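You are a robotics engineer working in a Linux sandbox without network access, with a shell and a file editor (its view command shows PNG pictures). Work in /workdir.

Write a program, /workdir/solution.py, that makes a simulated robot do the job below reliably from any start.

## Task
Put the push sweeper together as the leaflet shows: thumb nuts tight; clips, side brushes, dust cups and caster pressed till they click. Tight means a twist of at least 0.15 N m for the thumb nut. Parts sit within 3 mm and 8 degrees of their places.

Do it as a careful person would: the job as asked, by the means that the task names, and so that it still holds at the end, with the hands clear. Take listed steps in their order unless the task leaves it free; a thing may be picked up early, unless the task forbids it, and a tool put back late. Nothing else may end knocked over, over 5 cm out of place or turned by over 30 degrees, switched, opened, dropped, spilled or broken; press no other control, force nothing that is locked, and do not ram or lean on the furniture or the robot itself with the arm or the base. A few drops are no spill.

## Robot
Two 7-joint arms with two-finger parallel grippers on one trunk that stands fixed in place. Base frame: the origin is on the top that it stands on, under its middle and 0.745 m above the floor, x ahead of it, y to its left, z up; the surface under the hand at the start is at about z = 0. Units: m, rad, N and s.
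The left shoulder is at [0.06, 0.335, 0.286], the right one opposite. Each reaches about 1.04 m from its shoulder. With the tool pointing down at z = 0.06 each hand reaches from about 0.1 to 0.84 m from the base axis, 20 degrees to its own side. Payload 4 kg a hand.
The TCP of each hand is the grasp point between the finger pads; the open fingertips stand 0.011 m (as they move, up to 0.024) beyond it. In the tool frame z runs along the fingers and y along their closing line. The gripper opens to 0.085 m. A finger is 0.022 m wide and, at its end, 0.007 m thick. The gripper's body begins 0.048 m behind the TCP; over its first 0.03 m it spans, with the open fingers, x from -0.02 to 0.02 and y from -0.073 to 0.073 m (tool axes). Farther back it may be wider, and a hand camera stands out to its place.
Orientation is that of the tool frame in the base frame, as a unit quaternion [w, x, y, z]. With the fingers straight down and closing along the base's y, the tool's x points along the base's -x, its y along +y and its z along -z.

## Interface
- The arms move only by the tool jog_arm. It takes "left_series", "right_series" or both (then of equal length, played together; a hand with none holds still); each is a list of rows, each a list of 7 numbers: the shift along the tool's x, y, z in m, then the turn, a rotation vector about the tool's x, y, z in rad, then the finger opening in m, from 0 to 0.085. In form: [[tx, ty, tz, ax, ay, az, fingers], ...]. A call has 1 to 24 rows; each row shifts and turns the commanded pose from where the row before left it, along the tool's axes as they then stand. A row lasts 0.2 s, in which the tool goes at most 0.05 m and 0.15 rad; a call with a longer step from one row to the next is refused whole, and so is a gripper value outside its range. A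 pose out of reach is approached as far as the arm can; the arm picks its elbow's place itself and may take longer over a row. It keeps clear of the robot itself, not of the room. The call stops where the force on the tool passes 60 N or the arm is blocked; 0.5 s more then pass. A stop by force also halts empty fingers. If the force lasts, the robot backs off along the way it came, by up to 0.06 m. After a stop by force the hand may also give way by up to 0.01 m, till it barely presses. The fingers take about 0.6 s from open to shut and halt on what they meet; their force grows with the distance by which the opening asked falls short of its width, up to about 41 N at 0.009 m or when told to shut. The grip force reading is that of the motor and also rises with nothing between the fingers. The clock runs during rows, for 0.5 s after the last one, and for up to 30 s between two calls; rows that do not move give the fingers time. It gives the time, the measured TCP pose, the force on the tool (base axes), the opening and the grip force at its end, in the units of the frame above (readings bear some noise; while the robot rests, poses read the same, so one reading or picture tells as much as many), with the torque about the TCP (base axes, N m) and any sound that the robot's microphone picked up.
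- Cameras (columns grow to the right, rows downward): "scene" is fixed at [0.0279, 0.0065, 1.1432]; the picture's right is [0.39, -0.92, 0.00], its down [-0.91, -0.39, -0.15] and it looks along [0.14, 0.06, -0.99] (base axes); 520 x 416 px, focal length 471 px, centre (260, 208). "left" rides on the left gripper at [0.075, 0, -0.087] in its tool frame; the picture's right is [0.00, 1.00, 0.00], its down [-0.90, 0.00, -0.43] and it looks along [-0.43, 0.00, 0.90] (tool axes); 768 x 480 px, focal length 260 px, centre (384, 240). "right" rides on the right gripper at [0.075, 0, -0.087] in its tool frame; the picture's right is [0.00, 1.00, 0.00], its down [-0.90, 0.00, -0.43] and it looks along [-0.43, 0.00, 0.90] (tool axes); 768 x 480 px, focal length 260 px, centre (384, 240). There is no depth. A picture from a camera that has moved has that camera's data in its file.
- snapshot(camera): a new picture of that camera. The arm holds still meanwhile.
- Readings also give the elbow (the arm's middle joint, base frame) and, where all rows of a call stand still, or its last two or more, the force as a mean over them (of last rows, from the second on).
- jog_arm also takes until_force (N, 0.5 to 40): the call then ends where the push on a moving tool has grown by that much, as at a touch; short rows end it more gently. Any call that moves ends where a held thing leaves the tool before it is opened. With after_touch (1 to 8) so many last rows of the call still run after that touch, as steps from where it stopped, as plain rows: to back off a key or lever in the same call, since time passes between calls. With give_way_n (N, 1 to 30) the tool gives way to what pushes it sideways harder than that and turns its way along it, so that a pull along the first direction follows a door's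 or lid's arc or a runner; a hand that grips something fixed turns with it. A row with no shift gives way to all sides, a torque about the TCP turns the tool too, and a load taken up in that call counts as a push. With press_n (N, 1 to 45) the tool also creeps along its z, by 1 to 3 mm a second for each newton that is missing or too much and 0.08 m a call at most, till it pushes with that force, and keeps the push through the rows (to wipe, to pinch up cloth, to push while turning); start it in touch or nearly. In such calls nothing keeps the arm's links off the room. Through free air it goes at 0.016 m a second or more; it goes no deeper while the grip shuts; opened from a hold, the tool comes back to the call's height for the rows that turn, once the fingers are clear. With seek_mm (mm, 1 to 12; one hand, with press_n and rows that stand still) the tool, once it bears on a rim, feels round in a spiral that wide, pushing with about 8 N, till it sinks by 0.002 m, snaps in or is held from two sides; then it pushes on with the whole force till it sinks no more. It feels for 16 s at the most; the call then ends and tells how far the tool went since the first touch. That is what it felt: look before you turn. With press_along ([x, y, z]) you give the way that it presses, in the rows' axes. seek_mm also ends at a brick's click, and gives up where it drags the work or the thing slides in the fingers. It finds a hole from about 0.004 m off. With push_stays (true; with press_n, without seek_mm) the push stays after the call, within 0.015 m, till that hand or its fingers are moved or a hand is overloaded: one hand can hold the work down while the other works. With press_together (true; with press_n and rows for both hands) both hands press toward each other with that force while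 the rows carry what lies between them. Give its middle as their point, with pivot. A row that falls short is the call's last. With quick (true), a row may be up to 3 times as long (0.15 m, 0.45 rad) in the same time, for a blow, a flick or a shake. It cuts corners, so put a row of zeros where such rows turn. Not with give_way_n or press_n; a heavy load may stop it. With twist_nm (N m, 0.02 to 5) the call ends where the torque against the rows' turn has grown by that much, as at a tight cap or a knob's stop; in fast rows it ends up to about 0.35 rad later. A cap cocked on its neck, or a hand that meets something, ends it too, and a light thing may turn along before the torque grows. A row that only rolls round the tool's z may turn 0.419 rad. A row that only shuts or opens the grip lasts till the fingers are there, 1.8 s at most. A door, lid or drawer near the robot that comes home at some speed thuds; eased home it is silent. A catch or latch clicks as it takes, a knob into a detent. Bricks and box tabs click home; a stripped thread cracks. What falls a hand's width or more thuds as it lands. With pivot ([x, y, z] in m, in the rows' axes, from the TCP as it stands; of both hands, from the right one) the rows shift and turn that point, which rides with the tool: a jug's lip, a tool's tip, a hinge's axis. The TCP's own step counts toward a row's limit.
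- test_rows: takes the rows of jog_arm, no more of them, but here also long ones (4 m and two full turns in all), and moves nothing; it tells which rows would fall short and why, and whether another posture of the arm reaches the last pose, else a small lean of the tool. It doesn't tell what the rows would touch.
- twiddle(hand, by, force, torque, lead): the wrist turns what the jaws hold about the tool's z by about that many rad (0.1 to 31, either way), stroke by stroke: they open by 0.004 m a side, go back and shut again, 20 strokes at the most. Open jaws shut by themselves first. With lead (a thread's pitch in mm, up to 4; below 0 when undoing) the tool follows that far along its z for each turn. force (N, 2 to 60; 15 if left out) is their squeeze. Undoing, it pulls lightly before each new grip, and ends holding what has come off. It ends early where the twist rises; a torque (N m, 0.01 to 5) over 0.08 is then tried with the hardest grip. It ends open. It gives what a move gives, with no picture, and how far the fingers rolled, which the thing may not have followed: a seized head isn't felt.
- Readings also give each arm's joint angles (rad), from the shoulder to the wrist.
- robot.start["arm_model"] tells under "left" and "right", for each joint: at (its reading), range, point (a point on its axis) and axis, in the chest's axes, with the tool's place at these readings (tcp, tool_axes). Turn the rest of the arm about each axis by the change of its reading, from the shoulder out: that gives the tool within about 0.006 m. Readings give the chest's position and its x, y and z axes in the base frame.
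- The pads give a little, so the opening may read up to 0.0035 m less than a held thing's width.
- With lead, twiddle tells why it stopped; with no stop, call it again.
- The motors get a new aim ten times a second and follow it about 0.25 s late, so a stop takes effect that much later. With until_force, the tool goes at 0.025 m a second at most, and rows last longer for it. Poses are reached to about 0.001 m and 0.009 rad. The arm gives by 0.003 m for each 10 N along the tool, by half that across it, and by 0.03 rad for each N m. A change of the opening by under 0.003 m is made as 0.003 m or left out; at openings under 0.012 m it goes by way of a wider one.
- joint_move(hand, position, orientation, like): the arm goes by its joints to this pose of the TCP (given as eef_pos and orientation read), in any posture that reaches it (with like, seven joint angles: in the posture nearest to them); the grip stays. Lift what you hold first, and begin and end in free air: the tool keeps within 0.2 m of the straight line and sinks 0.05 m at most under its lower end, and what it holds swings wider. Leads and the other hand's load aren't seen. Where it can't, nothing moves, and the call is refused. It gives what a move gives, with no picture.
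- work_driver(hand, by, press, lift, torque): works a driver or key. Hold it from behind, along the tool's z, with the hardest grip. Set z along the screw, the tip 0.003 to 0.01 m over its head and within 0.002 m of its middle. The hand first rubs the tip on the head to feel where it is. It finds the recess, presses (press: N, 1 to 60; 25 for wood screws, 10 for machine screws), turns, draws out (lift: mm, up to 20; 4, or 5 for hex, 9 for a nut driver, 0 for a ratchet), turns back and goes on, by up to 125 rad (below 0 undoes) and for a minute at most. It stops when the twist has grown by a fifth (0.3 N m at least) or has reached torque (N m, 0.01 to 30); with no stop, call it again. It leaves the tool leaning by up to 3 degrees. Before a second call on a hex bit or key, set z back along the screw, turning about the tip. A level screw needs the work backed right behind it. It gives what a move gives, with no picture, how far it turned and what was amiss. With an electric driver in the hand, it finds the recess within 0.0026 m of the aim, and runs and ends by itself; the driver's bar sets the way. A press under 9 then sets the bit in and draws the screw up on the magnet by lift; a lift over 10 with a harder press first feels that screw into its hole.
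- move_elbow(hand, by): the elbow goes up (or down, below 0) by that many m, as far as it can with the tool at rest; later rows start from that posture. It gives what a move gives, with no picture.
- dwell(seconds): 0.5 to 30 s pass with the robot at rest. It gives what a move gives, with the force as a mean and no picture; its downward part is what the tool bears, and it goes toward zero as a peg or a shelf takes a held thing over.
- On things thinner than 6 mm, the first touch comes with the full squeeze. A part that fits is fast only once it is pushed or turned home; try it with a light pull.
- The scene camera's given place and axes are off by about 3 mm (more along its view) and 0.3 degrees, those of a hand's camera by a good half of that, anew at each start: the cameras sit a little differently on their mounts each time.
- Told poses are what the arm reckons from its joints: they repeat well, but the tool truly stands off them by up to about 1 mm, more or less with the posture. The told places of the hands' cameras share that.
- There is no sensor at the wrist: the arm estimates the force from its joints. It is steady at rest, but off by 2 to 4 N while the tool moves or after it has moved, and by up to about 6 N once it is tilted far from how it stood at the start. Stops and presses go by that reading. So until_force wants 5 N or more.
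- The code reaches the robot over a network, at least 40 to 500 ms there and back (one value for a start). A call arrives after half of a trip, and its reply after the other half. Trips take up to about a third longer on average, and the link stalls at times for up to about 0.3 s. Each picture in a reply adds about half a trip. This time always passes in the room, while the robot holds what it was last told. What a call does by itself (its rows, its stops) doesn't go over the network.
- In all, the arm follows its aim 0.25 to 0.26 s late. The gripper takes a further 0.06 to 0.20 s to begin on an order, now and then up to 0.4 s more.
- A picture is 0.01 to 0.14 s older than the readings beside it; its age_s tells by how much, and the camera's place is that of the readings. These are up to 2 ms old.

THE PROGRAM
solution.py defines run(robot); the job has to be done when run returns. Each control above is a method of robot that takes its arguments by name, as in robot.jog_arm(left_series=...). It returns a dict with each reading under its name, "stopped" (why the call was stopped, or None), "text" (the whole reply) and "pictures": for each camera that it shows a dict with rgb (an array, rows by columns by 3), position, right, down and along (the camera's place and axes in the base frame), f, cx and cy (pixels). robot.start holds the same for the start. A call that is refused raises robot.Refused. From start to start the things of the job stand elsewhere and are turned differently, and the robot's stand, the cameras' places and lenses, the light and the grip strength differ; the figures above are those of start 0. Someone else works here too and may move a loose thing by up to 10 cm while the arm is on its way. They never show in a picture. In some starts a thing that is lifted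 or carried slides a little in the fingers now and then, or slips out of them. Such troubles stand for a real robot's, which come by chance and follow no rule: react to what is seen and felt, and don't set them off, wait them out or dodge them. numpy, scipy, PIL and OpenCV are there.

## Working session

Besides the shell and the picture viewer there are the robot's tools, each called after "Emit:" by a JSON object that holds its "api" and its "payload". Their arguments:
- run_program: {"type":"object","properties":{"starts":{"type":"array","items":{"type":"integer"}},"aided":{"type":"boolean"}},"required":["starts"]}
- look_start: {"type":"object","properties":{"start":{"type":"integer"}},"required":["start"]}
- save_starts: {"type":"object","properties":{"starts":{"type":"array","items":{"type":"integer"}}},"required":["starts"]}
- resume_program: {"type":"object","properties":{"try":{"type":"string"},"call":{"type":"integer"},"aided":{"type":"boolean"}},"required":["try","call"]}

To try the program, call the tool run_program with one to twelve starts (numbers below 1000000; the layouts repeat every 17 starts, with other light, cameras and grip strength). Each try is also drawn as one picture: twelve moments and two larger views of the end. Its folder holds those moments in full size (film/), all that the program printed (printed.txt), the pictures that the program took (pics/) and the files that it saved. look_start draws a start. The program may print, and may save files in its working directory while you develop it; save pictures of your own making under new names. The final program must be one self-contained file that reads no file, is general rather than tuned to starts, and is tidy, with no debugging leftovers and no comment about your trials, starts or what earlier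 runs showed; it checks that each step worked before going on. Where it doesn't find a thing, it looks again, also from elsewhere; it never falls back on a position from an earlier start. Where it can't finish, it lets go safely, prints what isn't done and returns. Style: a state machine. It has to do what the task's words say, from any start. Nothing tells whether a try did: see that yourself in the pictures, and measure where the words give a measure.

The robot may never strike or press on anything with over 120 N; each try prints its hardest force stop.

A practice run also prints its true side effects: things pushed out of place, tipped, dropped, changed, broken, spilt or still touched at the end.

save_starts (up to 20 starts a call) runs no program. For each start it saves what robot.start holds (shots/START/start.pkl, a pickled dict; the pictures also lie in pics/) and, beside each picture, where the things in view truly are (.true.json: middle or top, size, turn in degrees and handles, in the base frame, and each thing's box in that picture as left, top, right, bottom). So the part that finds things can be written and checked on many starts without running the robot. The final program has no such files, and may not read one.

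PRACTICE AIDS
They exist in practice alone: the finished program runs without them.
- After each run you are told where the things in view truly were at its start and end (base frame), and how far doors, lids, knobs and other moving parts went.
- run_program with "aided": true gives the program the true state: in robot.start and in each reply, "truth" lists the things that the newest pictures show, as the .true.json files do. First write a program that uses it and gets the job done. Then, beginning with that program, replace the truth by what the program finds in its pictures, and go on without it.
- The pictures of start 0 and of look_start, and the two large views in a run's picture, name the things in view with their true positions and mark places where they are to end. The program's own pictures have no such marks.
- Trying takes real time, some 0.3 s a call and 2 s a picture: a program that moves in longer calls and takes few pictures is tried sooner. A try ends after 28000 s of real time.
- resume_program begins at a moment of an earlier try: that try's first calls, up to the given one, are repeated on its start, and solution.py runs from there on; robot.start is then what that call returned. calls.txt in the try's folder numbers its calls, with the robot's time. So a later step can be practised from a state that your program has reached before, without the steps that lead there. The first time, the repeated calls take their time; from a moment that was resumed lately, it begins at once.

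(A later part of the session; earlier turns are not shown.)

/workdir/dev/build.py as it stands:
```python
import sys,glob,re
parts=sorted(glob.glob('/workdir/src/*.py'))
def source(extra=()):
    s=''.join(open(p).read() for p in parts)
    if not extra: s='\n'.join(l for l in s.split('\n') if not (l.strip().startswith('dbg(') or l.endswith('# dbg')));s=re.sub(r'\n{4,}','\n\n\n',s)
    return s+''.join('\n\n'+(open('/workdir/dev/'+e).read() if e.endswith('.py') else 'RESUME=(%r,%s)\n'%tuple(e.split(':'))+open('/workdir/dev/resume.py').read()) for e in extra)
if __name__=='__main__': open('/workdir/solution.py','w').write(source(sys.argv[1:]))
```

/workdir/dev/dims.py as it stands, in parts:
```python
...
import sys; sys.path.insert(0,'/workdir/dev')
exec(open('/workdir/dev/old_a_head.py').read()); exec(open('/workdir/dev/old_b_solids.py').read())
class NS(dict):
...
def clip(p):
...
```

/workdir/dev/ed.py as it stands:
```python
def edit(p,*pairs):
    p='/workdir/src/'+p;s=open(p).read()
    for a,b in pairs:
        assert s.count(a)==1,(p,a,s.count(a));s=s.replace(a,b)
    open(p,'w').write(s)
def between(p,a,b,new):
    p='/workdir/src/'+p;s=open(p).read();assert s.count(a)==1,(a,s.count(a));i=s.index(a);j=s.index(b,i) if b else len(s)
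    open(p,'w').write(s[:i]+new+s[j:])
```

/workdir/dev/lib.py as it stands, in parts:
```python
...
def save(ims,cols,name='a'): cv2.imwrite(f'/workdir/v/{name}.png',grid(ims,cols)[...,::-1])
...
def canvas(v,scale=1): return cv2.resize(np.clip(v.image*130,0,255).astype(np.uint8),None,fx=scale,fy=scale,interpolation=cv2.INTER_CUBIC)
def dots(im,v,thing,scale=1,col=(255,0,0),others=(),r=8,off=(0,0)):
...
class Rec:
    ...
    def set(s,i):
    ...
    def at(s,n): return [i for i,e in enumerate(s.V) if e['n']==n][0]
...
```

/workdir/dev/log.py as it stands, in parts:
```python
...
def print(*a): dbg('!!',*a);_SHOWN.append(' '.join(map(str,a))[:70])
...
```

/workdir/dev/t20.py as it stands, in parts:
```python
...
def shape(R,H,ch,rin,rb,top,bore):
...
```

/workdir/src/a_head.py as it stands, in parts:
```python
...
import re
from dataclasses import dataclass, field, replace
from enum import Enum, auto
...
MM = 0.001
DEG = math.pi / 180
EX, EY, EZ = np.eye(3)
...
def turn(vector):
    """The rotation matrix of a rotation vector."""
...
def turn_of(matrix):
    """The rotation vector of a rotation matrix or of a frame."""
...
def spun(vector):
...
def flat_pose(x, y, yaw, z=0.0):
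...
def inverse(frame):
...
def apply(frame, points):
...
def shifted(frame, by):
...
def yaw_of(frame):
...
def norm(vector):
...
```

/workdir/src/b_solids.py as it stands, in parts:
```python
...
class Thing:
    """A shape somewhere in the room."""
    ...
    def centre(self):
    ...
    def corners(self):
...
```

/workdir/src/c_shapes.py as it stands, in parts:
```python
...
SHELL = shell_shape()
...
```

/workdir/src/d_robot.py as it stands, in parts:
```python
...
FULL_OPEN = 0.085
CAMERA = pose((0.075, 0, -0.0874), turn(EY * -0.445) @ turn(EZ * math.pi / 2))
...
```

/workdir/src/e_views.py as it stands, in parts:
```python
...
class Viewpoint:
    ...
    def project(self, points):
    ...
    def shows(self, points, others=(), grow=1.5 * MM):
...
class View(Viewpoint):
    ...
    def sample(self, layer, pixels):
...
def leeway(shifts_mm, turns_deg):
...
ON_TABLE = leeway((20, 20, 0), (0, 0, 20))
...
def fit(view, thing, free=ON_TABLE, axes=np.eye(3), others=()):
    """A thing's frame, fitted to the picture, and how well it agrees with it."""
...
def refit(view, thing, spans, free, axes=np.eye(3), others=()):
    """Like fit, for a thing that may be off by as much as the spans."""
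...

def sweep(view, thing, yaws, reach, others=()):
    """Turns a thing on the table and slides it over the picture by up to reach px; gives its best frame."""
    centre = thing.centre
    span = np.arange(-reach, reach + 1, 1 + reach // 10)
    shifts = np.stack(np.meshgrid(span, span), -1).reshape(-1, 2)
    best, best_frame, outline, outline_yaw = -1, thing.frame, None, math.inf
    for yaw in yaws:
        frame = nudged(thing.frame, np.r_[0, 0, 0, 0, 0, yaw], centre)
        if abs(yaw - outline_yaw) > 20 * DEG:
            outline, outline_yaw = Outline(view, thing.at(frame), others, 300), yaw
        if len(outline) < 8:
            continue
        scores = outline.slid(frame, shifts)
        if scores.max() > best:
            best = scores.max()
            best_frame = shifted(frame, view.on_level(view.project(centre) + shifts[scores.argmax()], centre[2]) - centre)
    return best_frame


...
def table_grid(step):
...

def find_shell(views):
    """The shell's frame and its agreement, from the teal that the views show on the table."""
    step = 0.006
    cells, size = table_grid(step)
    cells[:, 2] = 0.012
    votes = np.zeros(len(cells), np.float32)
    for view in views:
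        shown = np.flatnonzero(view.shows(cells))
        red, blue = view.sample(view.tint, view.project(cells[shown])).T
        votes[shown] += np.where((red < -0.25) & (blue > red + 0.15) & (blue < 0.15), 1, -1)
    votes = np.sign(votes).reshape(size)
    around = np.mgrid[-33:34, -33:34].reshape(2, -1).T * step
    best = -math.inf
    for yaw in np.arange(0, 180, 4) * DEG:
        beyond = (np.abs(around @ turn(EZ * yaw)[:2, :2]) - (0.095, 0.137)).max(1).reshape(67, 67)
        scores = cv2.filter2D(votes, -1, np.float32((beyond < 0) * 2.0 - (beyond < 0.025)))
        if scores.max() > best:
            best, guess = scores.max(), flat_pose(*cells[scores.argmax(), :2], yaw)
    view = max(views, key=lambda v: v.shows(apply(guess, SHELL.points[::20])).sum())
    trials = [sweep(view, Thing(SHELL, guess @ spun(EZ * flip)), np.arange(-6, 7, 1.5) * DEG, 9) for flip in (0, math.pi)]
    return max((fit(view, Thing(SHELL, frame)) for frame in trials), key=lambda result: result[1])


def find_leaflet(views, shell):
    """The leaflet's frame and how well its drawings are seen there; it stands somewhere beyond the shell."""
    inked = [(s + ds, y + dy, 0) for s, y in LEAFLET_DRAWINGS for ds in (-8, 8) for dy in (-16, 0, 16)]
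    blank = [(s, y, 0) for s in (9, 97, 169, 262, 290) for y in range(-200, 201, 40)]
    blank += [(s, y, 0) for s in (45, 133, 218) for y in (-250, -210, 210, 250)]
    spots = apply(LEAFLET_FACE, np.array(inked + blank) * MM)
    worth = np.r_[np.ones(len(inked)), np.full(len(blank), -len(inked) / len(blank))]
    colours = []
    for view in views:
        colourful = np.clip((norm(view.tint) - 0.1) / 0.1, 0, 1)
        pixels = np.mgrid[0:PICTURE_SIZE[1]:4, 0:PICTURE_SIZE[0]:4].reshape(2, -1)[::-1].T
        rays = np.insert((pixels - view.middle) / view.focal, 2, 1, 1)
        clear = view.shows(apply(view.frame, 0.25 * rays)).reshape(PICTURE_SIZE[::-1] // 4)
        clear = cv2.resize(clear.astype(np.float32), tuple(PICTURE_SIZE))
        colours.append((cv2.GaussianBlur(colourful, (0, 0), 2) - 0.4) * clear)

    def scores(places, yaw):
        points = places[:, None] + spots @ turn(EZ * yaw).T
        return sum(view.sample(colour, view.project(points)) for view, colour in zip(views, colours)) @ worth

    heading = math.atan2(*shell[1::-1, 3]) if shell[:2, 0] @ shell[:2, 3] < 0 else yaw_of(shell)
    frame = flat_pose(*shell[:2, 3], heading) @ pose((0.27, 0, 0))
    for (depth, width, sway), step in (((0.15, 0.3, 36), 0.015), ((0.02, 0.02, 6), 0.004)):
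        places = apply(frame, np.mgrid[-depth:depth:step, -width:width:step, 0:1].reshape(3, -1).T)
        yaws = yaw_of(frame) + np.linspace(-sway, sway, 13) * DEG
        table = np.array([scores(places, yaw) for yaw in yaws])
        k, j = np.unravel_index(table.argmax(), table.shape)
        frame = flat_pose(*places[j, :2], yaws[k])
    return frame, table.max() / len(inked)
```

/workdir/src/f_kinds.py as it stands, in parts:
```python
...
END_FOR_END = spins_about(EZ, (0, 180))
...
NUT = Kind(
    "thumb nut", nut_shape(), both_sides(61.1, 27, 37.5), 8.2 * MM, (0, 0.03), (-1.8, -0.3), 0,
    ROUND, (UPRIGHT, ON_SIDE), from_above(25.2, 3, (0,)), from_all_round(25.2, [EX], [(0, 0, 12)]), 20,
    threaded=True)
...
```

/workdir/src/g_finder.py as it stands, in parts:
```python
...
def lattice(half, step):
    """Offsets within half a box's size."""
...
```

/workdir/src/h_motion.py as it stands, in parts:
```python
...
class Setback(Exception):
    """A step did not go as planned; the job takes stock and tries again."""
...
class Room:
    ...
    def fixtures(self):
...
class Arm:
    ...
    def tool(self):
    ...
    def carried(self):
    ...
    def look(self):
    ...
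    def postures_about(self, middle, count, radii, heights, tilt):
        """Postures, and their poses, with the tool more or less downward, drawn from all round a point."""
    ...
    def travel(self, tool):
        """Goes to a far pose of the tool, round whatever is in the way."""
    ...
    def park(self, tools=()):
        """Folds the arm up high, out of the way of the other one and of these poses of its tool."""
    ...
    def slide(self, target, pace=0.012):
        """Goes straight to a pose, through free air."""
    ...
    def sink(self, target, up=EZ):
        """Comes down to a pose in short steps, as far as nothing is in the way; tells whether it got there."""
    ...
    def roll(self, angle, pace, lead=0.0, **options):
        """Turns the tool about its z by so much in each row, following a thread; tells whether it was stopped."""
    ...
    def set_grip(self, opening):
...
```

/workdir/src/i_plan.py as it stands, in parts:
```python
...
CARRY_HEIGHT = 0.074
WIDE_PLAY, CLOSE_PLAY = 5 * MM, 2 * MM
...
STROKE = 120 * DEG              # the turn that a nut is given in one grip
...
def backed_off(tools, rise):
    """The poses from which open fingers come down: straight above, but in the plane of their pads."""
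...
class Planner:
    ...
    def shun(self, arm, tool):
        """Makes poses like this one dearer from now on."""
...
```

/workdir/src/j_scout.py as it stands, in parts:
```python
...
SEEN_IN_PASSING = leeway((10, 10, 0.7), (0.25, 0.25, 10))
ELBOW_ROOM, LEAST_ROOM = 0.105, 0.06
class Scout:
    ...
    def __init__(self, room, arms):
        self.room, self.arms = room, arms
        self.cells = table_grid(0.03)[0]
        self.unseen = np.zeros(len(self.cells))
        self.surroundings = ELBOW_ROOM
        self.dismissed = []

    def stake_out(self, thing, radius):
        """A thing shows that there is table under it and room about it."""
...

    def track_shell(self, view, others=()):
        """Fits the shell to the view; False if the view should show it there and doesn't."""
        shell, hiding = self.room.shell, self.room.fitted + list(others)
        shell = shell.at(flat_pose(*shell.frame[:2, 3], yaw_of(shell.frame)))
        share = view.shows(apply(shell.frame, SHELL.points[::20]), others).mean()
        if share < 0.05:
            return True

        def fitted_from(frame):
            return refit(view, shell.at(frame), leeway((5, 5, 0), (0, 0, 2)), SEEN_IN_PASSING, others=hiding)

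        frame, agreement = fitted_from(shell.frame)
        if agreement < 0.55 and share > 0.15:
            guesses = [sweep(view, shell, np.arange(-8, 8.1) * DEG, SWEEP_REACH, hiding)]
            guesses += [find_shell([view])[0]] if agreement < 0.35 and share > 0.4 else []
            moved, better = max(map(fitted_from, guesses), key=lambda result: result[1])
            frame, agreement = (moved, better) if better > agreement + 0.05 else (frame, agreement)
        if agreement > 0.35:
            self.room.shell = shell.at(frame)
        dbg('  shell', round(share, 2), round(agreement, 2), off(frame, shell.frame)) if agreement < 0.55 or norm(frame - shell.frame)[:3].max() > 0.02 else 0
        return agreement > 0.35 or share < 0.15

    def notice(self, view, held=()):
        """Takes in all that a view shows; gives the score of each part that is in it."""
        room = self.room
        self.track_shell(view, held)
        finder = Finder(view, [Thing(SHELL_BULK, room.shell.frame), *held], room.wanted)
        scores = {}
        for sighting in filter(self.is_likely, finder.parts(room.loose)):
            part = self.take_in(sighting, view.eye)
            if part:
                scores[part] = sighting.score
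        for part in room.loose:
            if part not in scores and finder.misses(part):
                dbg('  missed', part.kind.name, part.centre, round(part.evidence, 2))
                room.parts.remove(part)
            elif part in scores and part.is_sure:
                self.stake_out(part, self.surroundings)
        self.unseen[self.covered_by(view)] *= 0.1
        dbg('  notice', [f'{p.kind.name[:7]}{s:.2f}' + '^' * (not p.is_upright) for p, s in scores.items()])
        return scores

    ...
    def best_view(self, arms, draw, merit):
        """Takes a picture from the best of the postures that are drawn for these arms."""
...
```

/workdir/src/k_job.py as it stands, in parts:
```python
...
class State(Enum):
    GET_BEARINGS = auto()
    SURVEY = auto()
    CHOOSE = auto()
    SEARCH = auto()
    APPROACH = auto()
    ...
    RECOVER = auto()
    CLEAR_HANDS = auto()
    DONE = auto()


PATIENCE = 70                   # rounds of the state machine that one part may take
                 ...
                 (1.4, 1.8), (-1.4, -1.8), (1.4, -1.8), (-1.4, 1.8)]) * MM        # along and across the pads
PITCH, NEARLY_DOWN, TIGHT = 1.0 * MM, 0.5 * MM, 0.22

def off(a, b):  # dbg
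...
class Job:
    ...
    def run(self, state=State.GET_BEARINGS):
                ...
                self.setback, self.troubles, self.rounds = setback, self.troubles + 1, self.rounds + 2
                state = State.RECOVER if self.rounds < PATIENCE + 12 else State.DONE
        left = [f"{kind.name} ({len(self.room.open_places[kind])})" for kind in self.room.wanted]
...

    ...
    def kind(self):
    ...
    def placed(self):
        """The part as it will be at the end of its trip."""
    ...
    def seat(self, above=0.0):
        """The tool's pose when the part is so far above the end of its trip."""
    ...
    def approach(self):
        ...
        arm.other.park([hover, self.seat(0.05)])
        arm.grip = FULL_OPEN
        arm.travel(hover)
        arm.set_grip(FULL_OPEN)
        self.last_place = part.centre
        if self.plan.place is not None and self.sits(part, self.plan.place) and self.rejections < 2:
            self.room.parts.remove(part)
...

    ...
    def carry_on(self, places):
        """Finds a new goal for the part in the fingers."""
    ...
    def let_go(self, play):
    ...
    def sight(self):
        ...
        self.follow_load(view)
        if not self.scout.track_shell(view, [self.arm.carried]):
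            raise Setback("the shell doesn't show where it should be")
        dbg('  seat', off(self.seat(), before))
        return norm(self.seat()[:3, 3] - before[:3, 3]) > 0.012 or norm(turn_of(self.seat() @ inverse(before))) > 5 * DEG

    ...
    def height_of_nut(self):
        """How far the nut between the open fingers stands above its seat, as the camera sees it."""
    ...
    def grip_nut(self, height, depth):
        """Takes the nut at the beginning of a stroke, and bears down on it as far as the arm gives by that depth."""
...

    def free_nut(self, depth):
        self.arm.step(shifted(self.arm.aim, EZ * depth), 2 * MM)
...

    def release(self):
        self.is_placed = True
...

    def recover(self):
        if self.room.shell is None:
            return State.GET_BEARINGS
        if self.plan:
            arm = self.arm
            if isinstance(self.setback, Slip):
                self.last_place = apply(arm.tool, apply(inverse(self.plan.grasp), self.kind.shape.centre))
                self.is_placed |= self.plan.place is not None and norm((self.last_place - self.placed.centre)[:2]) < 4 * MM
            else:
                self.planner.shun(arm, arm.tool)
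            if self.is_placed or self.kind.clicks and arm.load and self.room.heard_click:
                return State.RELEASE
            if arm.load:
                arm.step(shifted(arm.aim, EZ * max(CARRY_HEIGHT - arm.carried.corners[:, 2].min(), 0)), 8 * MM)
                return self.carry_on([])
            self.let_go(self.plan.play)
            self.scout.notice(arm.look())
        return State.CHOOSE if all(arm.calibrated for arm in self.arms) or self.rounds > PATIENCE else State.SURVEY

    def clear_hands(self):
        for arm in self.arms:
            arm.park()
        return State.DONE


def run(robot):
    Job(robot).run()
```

View /workdir/v/a.png

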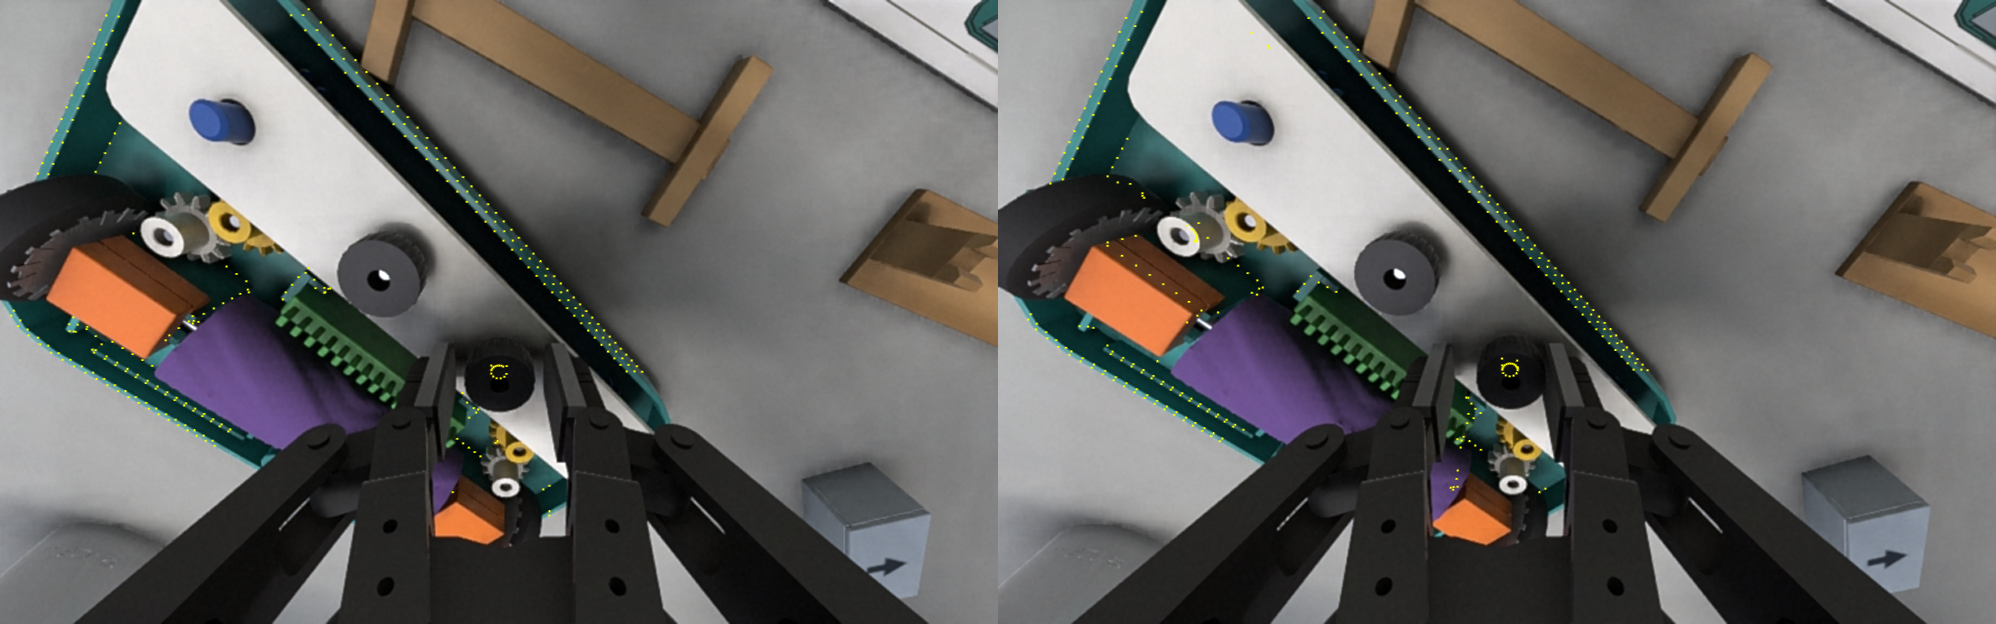

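```bash
cd /workdir/dev; python - <<'E'
from ed import *
between('k_job.py',"    def free_nut(self, depth):","    def release(self):",'''    def free_nut(self):
        arm = self.arm
        arm.step(shifted(arm.aim, EZ * (arm.tool[2, 3] - arm.aim[2, 3])), 2 * MM)
        arm.set_grip(self.plan.width + 2 * WIDE_PLAY)

    def screw_down(self):
        arm, lead, midway = self.arm, PITCH * STROKE / math.tau, spun(EZ * STROKE / 2)
        arm.other.park([self.seat(0.05) @ midway])
        arm.travel(self.seat(0.05) @ midway)
        arm.grip = self.plan.width + 2 * WIDE_PLAY
        arm.slide(self.seat(NUT.entry + 4 * MM) @ midway)
        for _ in range(10):
            levels = np.arange(self.height_of_nut(), NEARLY_DOWN + lead, -lead)[:3]
            if not len(levels):
                return State.TIGHTEN
            for level in levels:
                self.grip_nut(level, 2 * MM)
                is_stiff = arm.roll(STROKE, 0.2, PITCH, twist_nm=0.35)
                dbg('  stroke', is_stiff, round(arm.twist, 2), arm.force) if is_stiff else 0
                self.free_nut()
                if is_stiff:
                    break
        raise Setback("the thumb nut doesn't run down its thread")

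    def turn_against_twist(self, idle):
        """One short stroke, bearing down to hold the shell; gives the turn after which the nut felt tight, if it did."""
        arm, twists, before = self.arm, [], self.room.shell.frame
        self.grip_nut(0, 7 * MM)
        while len(twists) < 3 or len(twists) < 14 and np.mean(twists[-3:]) < TIGHT:
            arm.roll(NUDGE, NUDGE)
            twists.append(arm.twist - idle)
        dbg('  twists', np.round(twists, 2), arm.force, off(arm.tool, self.seat()))
        self.free_nut()
        is_down = self.height_of_nut() < 0.8 * MM
        dragged = norm(turn_of(self.room.shell.frame @ inverse(before)))
        if is_down and (np.mean(twists[-3:]) >= TIGHT or dragged > 5 * DEG):
            return len(twists) * NUDGE - dragged
        return math.inf

    def tighten(self):
        """The twist is read against that of an empty stroke. A tight nut resists again as soon as it is taken anew."""
        arm, idle, has_resisted = self.arm, [], False
        arm.slide(self.seat(MM))
        for _ in range(9):
            arm.roll(1.5 * NUDGE, 2 * NUDGE)
            idle.append(arm.twist)
        dbg('  idle', np.round(idle, 2))
        for _ in range(12):
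            free_turn = self.turn_against_twist(np.mean(idle))
            if has_resisted and free_turn < 30 * DEG:
                self.is_tight = True
                return State.RELEASE
            has_resisted = math.isfinite(free_turn)
        raise Setback("the thumb nut doesn't get tight")

''')
edit('k_job.py',("PITCH, NEARLY_DOWN, TIGHT = 1.0 * MM, 0.5 * MM, 0.22","PITCH, NEARLY_DOWN, NUDGE, TIGHT = 1.0 * MM, 0.4 * MM, 0.075, 0.21"),
("    CLEAR_HANDS = auto()\n","    FIND_SHELL = auto()\n    GIVE_UP = auto()\n    CLEAR_HANDS = auto()\n"),
("                state = State.RECOVER if self.rounds < PATIENCE + 12 else State.DONE","                state = State.RECOVER if self.rounds < PATIENCE + 12 else State.GIVE_UP"),
("and self.rejections < 2:","and (self.rejections < 2 or self.kind.threaded):"),
("""        if not self.scout.track_shell(view, [self.arm.carried]):
            raise Setback("the shell doesn't show where it should be")
""","        self.scout.track_shell(view, [self.arm.carried])\n"))
between('k_job.py',"    def recover(self):","def run(robot):",'''    def recover(self):
        """Frees the hand from where the setback left it."""
        if self.room.shell is None:
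            return State.GET_BEARINGS
        if self.plan:
            arm = self.arm
            if isinstance(self.setback, Slip):
                self.last_place = apply(arm.tool, apply(inverse(self.plan.grasp), self.kind.shape.centre))
                self.is_placed |= self.plan.place is not None and norm((self.last_place - self.placed.centre)[:2]) < 4 * MM
            elif not self.scout.has_lost_shell:
                self.planner.shun(arm, arm.tool)
            self.is_placed |= bool(self.kind.clicks and arm.load and self.room.heard_click)
            if arm.load and not self.is_placed:
                arm.step(shifted(arm.aim, EZ * max(CARRY_HEIGHT - arm.carried.corners[:, 2].min(), 0)), 8 * MM)
            else:
                self.let_go(CLOSE_PLAY if self.is_placed else self.plan.play)
        return State.FIND_SHELL if self.scout.has_lost_shell else self.take_up_again([])

    def find_shell(self):
        self.scout.find_shell_again()
        return self.take_up_again([self.plan.place] if self.plan and self.plan.place is not None else [])

    def take_up_again(self, places):
        """The state in which the work goes on after a setback; a part in the fingers may go to these places."""
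        if self.is_placed:
            return State.CHECK
        if self.plan and self.arm.load:
            return self.carry_on(places)
        if self.plan:
            self.scout.notice(self.arm.look())
        return State.CHOOSE if all(arm.calibrated for arm in self.arms) or self.rounds > PATIENCE else State.SURVEY

    def give_up(self):
        """Sets down what is still held, straight below where it is, and lifts the open hands."""
        for arm in self.arms:
            with suppress(Setback):
                if arm.load:
                    arm.sink(shifted(arm.aim, -EZ * arm.carried.corners[:, 2].min()))
            arm.load = None
            with suppress(Setback):
                arm.set_grip(arm.opening + 2 * CLOSE_PLAY)
                arm.step(backed_off(arm.aim, max(0.15 - arm.aim[2, 3], 0)), 8 * MM)
        return State.CLEAR_HANDS

    def clear_hands(self):
        for arm in self.arms:
            with suppress(Setback):
                arm.park()
        return State.DONE


''')
edit('a_head.py',("from dataclasses import","from contextlib import suppress\nfrom dataclasses import"))
between('j_scout.py',"    def track_shell(self, view, others=()):","    def notice(",'''    def track_shell(self, view, others=()):
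        """Fits the shell to the view, as far as that shows it."""
        shell, hiding = self.room.shell, self.room.fitted + list(others)
        shell = shell.at(flat_pose(*shell.frame[:2, 3], yaw_of(shell.frame)))
        share = view.shows(apply(shell.frame, SHELL.points[::20]), others).mean()
        if share < 0.05:
            return

        def fitted_from(frame):
            return refit(view, shell.at(frame), leeway((5, 5, 0), (0, 0, 2)), SEEN_IN_PASSING, others=hiding)

        frame, agreement = fitted_from(shell.frame)
        if agreement < 0.55 and share > 0.15:
            fingers = apply(view.told @ inverse(CAMERA), np.zeros(3))
            moved, better = max((fitted_from(sweep(view, shell, np.arange(-15, 15.1, 1.5) * DEG, 19, hiding, about))
                                 for about in (shell.centre, fingers)), key=lambda result: result[1])
            frame, agreement = (moved, better) if better > agreement + 0.05 else (frame, agreement)
        dbg('  shell', round(share, 2), round(agreement, 2), off(frame, shell.frame)) if agreement < 0.55 or norm(frame - shell.frame)[:3].max() > 0.02 else 0
        if agreement > 0.42:
            self.room.shell = shell.at(frame)
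        elif share > 0.15:
            self.has_lost_shell = True
            raise Setback("the shell doesn't show where it should be")

    def find_shell_again(self):
        """Looks for the shell from higher up, round about where it last was."""
        room, views = self.room, []
        probes = room.shell.centre + lattice((0.24, 0.24, 0), 0.04)

        def merit(viewpoint):
            novelty = min([norm(view.eye - viewpoint.eye) for view in views] + [0.2])
            return viewpoint.shows(probes).mean() * novelty

        for _ in range(4):
            views.append(self.best_view(
                self.arms, lambda arm: arm.postures_about(room.shell.centre, 700, (0, 0.15), (0.2, 0.3), 0.3), merit))
            frame, agreement = find_shell(views, [part for part in room.parts if part.fitted], room.fixtures())
            dbg('  found shell', round(agreement, 2), off(frame, room.shell.frame))
            if agreement > 0.45:
                room.shell, self.has_lost_shell = Thing(SHELL, frame), False
                return self.stake_out(room.shell, LEAST_ROOM)
        raise Setback("the shell is not to be found")

''')
edit('j_scout.py',("        self.dismissed = []\n","        self.dismissed, self.has_lost_shell = [], False\n"),
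("""        arm.grip = FULL_OPEN
        arm.travel(tool)
        arm.set_grip(FULL_OPEN)
        return arm.look()""","""        arm.grip = arm.grip if arm.load else FULL_OPEN
        arm.travel(tool)
        if not arm.load:
            arm.set_grip(FULL_OPEN)
        return arm.look()"""))
edit('e_views.py',("def sweep(view, thing, yaws, reach, others=()):","def sweep(view, thing, yaws, reach, others=(), about=None):"),
("    centre = thing.centre\n    span","    centre = thing.centre if about is None else np.r_[about[:2], thing.centre[2]]\n    span"))
between('e_views.py',"def find_shell(views):","def find_leaflet",'''def find_shell(views, contents=(), others=()):
    """The shell's frame and its agreement, from the teal that the views show on the table."""
    step = 0.006
    cells, size = table_grid(step)
    cells[:, 2] = 0.012
    teal, shown = np.zeros((2, len(cells)), np.float32)
    for view in views:
        chosen = np.flatnonzero(view.shows(cells, others))
        red, blue = view.sample(view.tint, view.project(cells[chosen])).T
        teal[chosen] += (red < -0.25) & (blue > red + 0.15) & (blue < 0.15)
        shown[chosen] += 1
    votes = np.where(2 * teal >= shown, np.sign(shown), np.float32(-0.2 if contents else -1)).reshape(size)
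    around = np.mgrid[-33:34, -33:34].reshape(2, -1).T * step
    best = -math.inf
    for yaw in np.arange(0, 180, 4) * DEG:
        beyond = (np.abs(around @ turn(EZ * yaw)[:2, :2]) - (0.095, 0.137)).max(1).reshape(67, 67)
        scores = cv2.filter2D(votes, -1, np.float32((beyond < 0) * 2.0 - (beyond < 0.025)))
        if scores.max() > best:
            best, guess = scores.max(), flat_pose(*cells[scores.argmax(), :2], yaw)
    view, results = max(views, key=lambda v: v.shows(apply(guess, SHELL.points[::20])).sum()), []
    for frame in guess @ END_FOR_END:
        hiding = [thing.at(frame @ thing.frame) for thing in contents]
        frame = sweep(view, Thing(SHELL, frame), np.arange(-6, 7, 1.5) * DEG, 9, hiding)
        results.append(fit(view, Thing(SHELL, frame), others=[thing.at(frame @ thing.frame) for thing in contents]))
    return max(results, key=lambda result: result[1])


''')
E
cat > t34.py <<'E'
from lib import *
def dbg(*a): pass
for run in sys.argv[1:]:
    r=Rec(run);out=[]
    for i in range(14,len(r.V)-1):
        e=r.V[i];a=r.set(i)
        if e['pos'][2]<0.26: continue
        v=r.view(i);sh=Thing(SHELL,r.V[i+1]['shell']);share=v.shows(apply(sh.frame,SHELL.points[::20])).mean()
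        if share<0.7: continue
        C=[p for p in r.room.parts if p.fitted]
        f,ag=find_shell([v],C,r.room.fixtures());d=inverse(sh.frame)@f
        out.append(f"{e['n']}/{len(C)} s{share:.2f} a{ag:.2f} {norm(d[:3,3])/MM:.0f}mm {yaw_of(d)/DEG:.0f}")
    print(run,' | '.join(out))
E
python t34.py 015_start0 015_start5 015_start2
```

```text
015_start0 
015_start5 795/17 s0.79 a0.67 0mm -0
015_start2 36/0 s0.95 a0.81 0mm 0
```

```bash
cd /workdir/dev; sed -i "s/if e\['pos'\]\[2\]<0.26: continue/if e['pos'][2]<0.195 or i%2: continue/; s/share<0.7/share<0.6/" t34.py; time python t34.py 015_start0 015_start5 015_start2
```

```text
015_start0 92/1 s0.75 a0.53 4mm 0 | 104/1 s0.85 a0.81 0mm 0 | 210/5 s0.66 a0.87 0mm 0 | 222/5 s0.66 a0.89 0mm 0 | 423/11 s0.87 a0.80 0mm -0 | 499/12 s0.76 a0.86 1mm -0 | 927/18 s0.68 a0.35 15mm 0 | 997/19 s0.67 a0.26 4mm -180
015_start5 68/0 s0.87 a0.34 8mm -1 | 353/8 s0.97 a0.85 0mm -0 | 403/9 s0.67 a0.77 1mm -0 | 408/9 s1.00 a0.69 1mm -0 | 631/13 s0.83 a0.21 35mm -169 | 942/18 s0.94 a0.17 93mm -166 | 1036/19 s0.81 a0.23 39mm -178 | 1041/19 s0.81 a0.42 4mm 0 | 1079/19 s0.76 a0.45 4mm -2 | 1094/19 s0.65 a0.10 83mm -178
015_start2 36/0 s0.95 a0.81 0mm 0 | 360/9 s0.97 a0.82 0mm -0 | 609/14 s0.78 a0.28 33mm -179 | 628/14 s0.84 a0.18 26mm -13 | 632/14 s0.92 a0.23 67mm 179
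real	0m14.085s
user	0m22.438s
sys	0m0.164s
```

```bash
cd /workdir/dev; python - <<'E'
from ed import *
edit('e_views.py',("""        hiding = [thing.at(frame @ thing.frame) for thing in contents]
        frame = sweep(view, Thing(SHELL, frame), np.arange(-6, 7, 1.5) * DEG, 9, hiding)
        results.append(fit(view, Thing(SHELL, frame), others=[thing.at(frame @ thing.frame) for thing in contents]))
""","""        for sway, reach in ((15, 29), (4.5, 9))[not contents:]:
            hiding = [thing.at(frame @ thing.frame) for thing in contents]
            frame = sweep(view, Thing(SHELL, frame), np.arange(-sway, sway + 1, 1.5) * DEG, reach, hiding)
        results.append(refit(view, Thing(SHELL, frame), leeway((5, 5, 0), (0, 0, 2)), ON_TABLE, others=hiding))
"""),("((15, 29), (4.5, 9))","((15, 29), (6, 9))"),
("    view, results = max(views","    dbg_guess[:] = [guess]  # dbg\n    view, results = max(views"),
("def find_shell(views,","dbg_guess = []  # dbg\ndef find_shell(views,"))
E
sed -i 's/{yaw_of(d)\/DEG:.0f}")/{yaw_of(d)\/DEG:.0f} g{norm(dbg_guess[0][:3,3]-sh.frame[:3,3])\/MM:.0f},{wrap(yaw_of(dbg_guess[0])-yaw_of(sh.frame),math.pi)\/DEG:.0f}")/' t34.py;  time python t34.py 015_start0 015_start5 015_start2
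```

```text
015_start0 92/1 s0.75 a0.80 0mm 0 g12,0 | 104/1 s0.85 a0.81 0mm 0 g3,-4 | 210/5 s0.66 a0.87 0mm 0 g8,-3 | 222/5 s0.66 a0.89 0mm -0 g7,-3 | 423/11 s0.87 a0.80 0mm -0 g3,5 | 499/12 s0.76 a0.86 1mm -0 g6,5 | 927/18 s0.68 a0.51 0mm -0 g13,3 | 997/19 s0.67 a0.47 0mm 0 g11,3
015_start5 68/0 s0.87 a0.54 3mm -0 g15,0 | 353/8 s0.97 a0.85 0mm 0 g8,5 | 403/9 s0.67 a0.77 1mm -0 g3,4 | 408/9 s1.00 a0.70 1mm -0 g3,-4 | 631/13 s0.83 a0.31 51mm 180 g38,6 | 942/18 s0.94 a0.28 73mm -0 g94,7 | 1036/19 s0.81 a0.33 39mm 180 g31,7 | 1041/19 s0.81 a0.57 0mm 0 g2,-1 | 1079/19 s0.76 a0.74 0mm -0 g11,-1 | 1094/19 s0.65 a0.15 100mm 0 g84,7
015_start2 36/0 s0.95 a0.81 0mm 0 g7,0 | 360/9 s0.97 a0.82 0mm -0 g6,-4 | 609/14 s0.78 a0.61 0mm -0 g32,4 | 628/14 s0.84 a0.60 0mm 0 g32,-8 | 632/14 s0.92 a0.43 2mm 1 g56,4
real	0m17.461s
user	0m29.429s
sys	0m0.180s
```

```bash
cd /workdir/dev; cat > t35.py <<'E'
from lib import *
def dbg(*a): pass
ims=[]
for tok in sys.argv[1:]:
    run,n=tok.split(':');r=Rec(run);i=r.at(int(n));v=r.view(i);C=[p for p in r.room.parts if p.fitted]
    f,ag=find_shell([v],C,r.room.fixtures());im=canvas(v);red,blue=v.tint[...,0],v.tint[...,1]
    m=(red<-0.25)&(blue>red+0.15)&(blue<0.15);im[m]=im[m]//2+np.uint8([0,120,0])
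    dots(im,v,Thing(SHELL,dbg_guess[0]),1,(255,0,0));ims.append(im[::,::])
save([cv2.resize(i,None,fx=.8,fy=.8) for i in ims],3)
E
python t35.py 015_start5:631 015_start5:942 015_start5:1036 015_start5:1094 015_start2:628 015_start2:632
```

```text
(no output)
```

View /workdir/v/a.png

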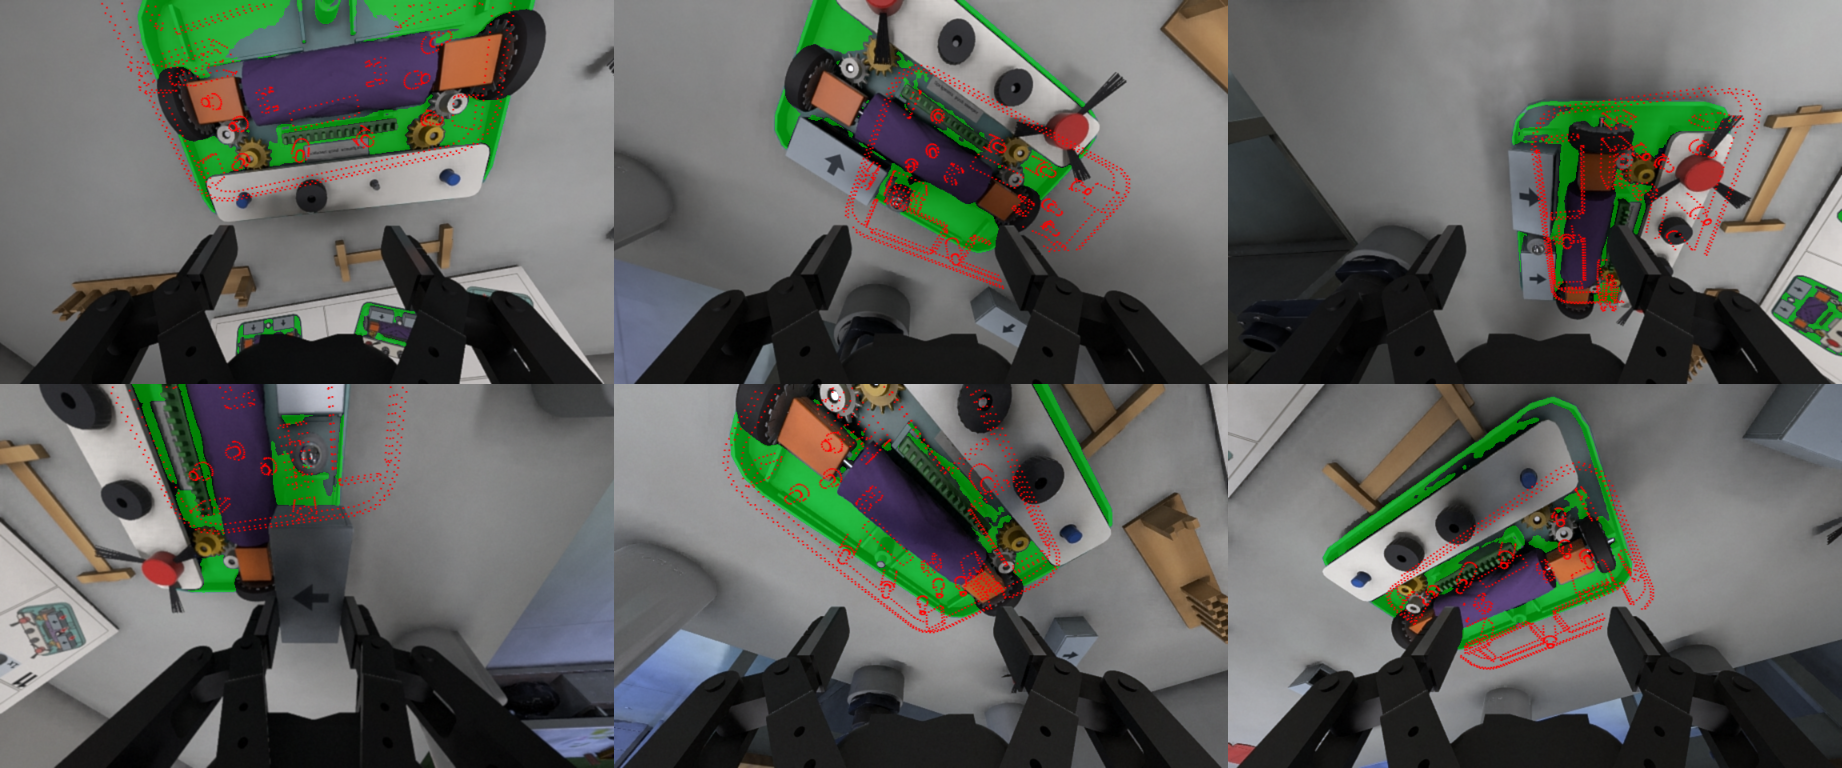

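```bash
cd /workdir/dev; python - <<'E'
from ed import *
between('e_views.py',"    teal, shown = np.zeros((2, len(cells)), np.float32)","    around = np.mgrid",'''    votes = np.zeros(len(cells), np.float32)
    for view in views:
        shown = np.flatnonzero(view.shows(cells, others))
        pixels = view.project(cells[shown])
        (red, blue), bright = view.sample(view.tint, pixels).T, view.sample(view.bright, pixels)
        is_teal = (red < -0.25) & (blue > red + 0.15) & (blue < 0.15)
        is_table = (np.hypot(red, blue) < 0.12) & (np.abs(bright + 0.2) < 0.45)
        votes[shown] += np.select([is_teal, is_table], [1, -1], 0.2 if contents else -1)
    votes = np.clip(votes, -1, 1).reshape(size)
''')
E
time python t34.py 015_start0 015_start5 015_start2; cat t6.py | head -30
```

```text
015_start0 92/1 s0.75 a0.80 0mm 0 g12,0 | 104/1 s0.85 a0.81 0mm 0 g7,0 | 210/5 s0.66 a0.87 0mm 0 g8,-3 | 222/5 s0.66 a0.89 0mm -0 g7,1 | 423/11 s0.87 a0.79 0mm -0 g7,1 | 499/12 s0.76 a0.86 1mm -0 g3,-3 | 927/18 s0.68 a0.51 0mm -0 g13,3 | 997/19 s0.67 a0.47 0mm 0 g11,3
015_start5 68/0 s0.87 a0.54 3mm -0 g15,0 | 353/8 s0.97 a0.84 0mm -0 g4,1 | 403/9 s0.67 a0.77 1mm -0 g9,0 | 408/9 s1.00 a0.69 1mm -0 g9,0 | 631/13 s0.83 a0.31 51mm 180 g44,6 | 942/18 s0.94 a0.68 0mm 0 g3,-5 | 1036/19 s0.81 a0.52 0mm -0 g25,7 | 1041/19 s0.81 a0.42 4mm 0 g19,7 | 1079/19 s0.76 a0.71 0mm -0 g11,-5 | 1094/19 s0.65 a0.43 0mm 0 g15,7
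015_start2 36/0 s0.95 a0.81 0mm 0 g7,0 | 360/9 s0.97 a0.82 0mm -0 g6,-4 | 609/14 s0.78 a0.66 0mm -0 g5,-4 | 628/14 s0.84 a0.62 0mm 0 g15,4 | 632/14 s0.92 a0.40 10mm -0 g44,4
from lib import *
import lib;lib.dbg=lambda *a:None
# offline survey + plan of a whole job
r=Rec(sys.argv[1]);first=min(i for i,e in enumerate(r.V) if any(p[2] for p in e['parts']) or e['load'])
mounts={e['side']:e['mount'] for e in r.V[:first]};shell=r.V[first]['shell']
vs=[r.view(i,mounts[r.V[i]['side']]) for i in range(2,min(first,16))]
room=r.room;arms=list(r.arms.values());room.shell=Thing(SHELL,shell);room.parts=[];room.stands=[]
for a in arms: a.load=None
sc=Scout(room,arms);pl=Planner(room,arms);t=time.time()
for v in vs: sc.notice(v)
print(round(time.time()-t),[(p.kind.name[:7],round(p.evidence,2)) for p in sorted(room.parts,key=lambda p:KINDS.index(p.kind))])
for kind in KINDS:
    places=list(kind.places);staged=False;n=0
    while places and n<6:
        n+=1;parts=sorted((p for p in room.loose if p.kind is kind),key=lambda p:-p.trust-p.evidence)[:len(places)]
        t=time.time();plan=parts and pl.best(parts,places,not staged)
        if not plan: print(kind.name,'NONE',len(parts));break
        T=plan.part.frame@plan.grasp;T2=(room.shell.frame if plan.place is not None else np.eye(4))@plan.goal@plan.grasp
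        if plan.cost>2 or time.time()-t>3: print(kind.name,plan.arm.side,round(plan.cost,2),plan.part.centre[:2],'up',plan.part.frame[2,:3],'lean',round(math.acos(-T[2,2]*.9999)/DEG),round(math.acos(-T2[2,2]*.9999)/DEG),('STAGE',plan.goal[:2,3],plan.goal[2,:3]) if plan.place is None else '',round(time.time()-t,1))
        room.parts.remove(plan.part);room.stands+=[plan.part.stand]*bool(plan.part.stand);p=plan.part.at(plan.goal);p.fitted=plan.place is not None
        if not p.fitted:
            up=p.frame[2,2]>math.cos((kind.rights_itself+1)*DEG)
            if up: p.frame=flat_pose(*p.frame[:2,3],yaw_of(p.frame))@kind.rests[0]
        room.parts.append(p)
        places=[q for q in places if q is not plan.place];staged=plan.place is None
real	0m17.357s
user	0m29.216s
sys	0m0.180s
```

```bash
cd /workdir/dev; python - <<'E'
from ed import *
edit('e_views.py',("    dbg_guess[:] = [guess]  # dbg\n",""),("dbg_guess = []  # dbg\n",""))
E
python show.py 015_start3 '.' 500 530 | cut -c1-220 | head -40
```

```text
## 015_start3
[507] located thumb nut 0.55 [0.139 0.052 0.008] up [0.001 -0.002 1.]
[507] CHOOSE 915.2
[507] PLAN thumb nut right 0.88 [0.061 -0.027 0.037] [0.139 0.052 0.008] w 25.2 lean 0 0
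[507] APPROACH 915.2
[510] notice ['dust cu0.79']
[510] seen 0 True [0. 0. 0.] [0. 0. 0.]
[510] GRASP 919.9
[512] close 0.04 [1.33 -2.26 -0.] [0. -0. 0.4]
[512] !! GRASP: the thumb nut is no longer where it was
[512] RECOVER 922.5
[515] missed thumb nut [0.139 0.052 0.008] 0.3
[515] notice ['dust cu0.57']
[515] CHOOSE 926.0
[515] SEARCH 926.0
[515] !! SEARCH: there is no room to take a look
[515] RECOVER 926.0
[515] CHOOSE 926.0
[515] SEARCH 926.0
[515] !! SEARCH: there is no room to take a look
[515] RECOVER 926.0
[515] CHOOSE 926.0
[515] SEARCH 926.0
[515] !! SEARCH: there is no room to take a look
[515] RECOVER 926.0
[515] CHOOSE 926.0
[515] SEARCH 926.0
[515] !! SEARCH: there is no room to take a look
[515] RECOVER 926.0
[515] CHOOSE 926.0
[515] SEARCH 926.0
[515] !! SEARCH: there is no room to take a look
[515] RECOVER 926.0
[515] CHOOSE 926.0
[515] SEARCH 926.0
[515] !! SEARCH: there is no room to take a look
[515] RECOVER 926.0
[515] CHOOSE 926.0
[515] SEARCH 926.0
[515] !! SEARCH: there is no room to take a look
```

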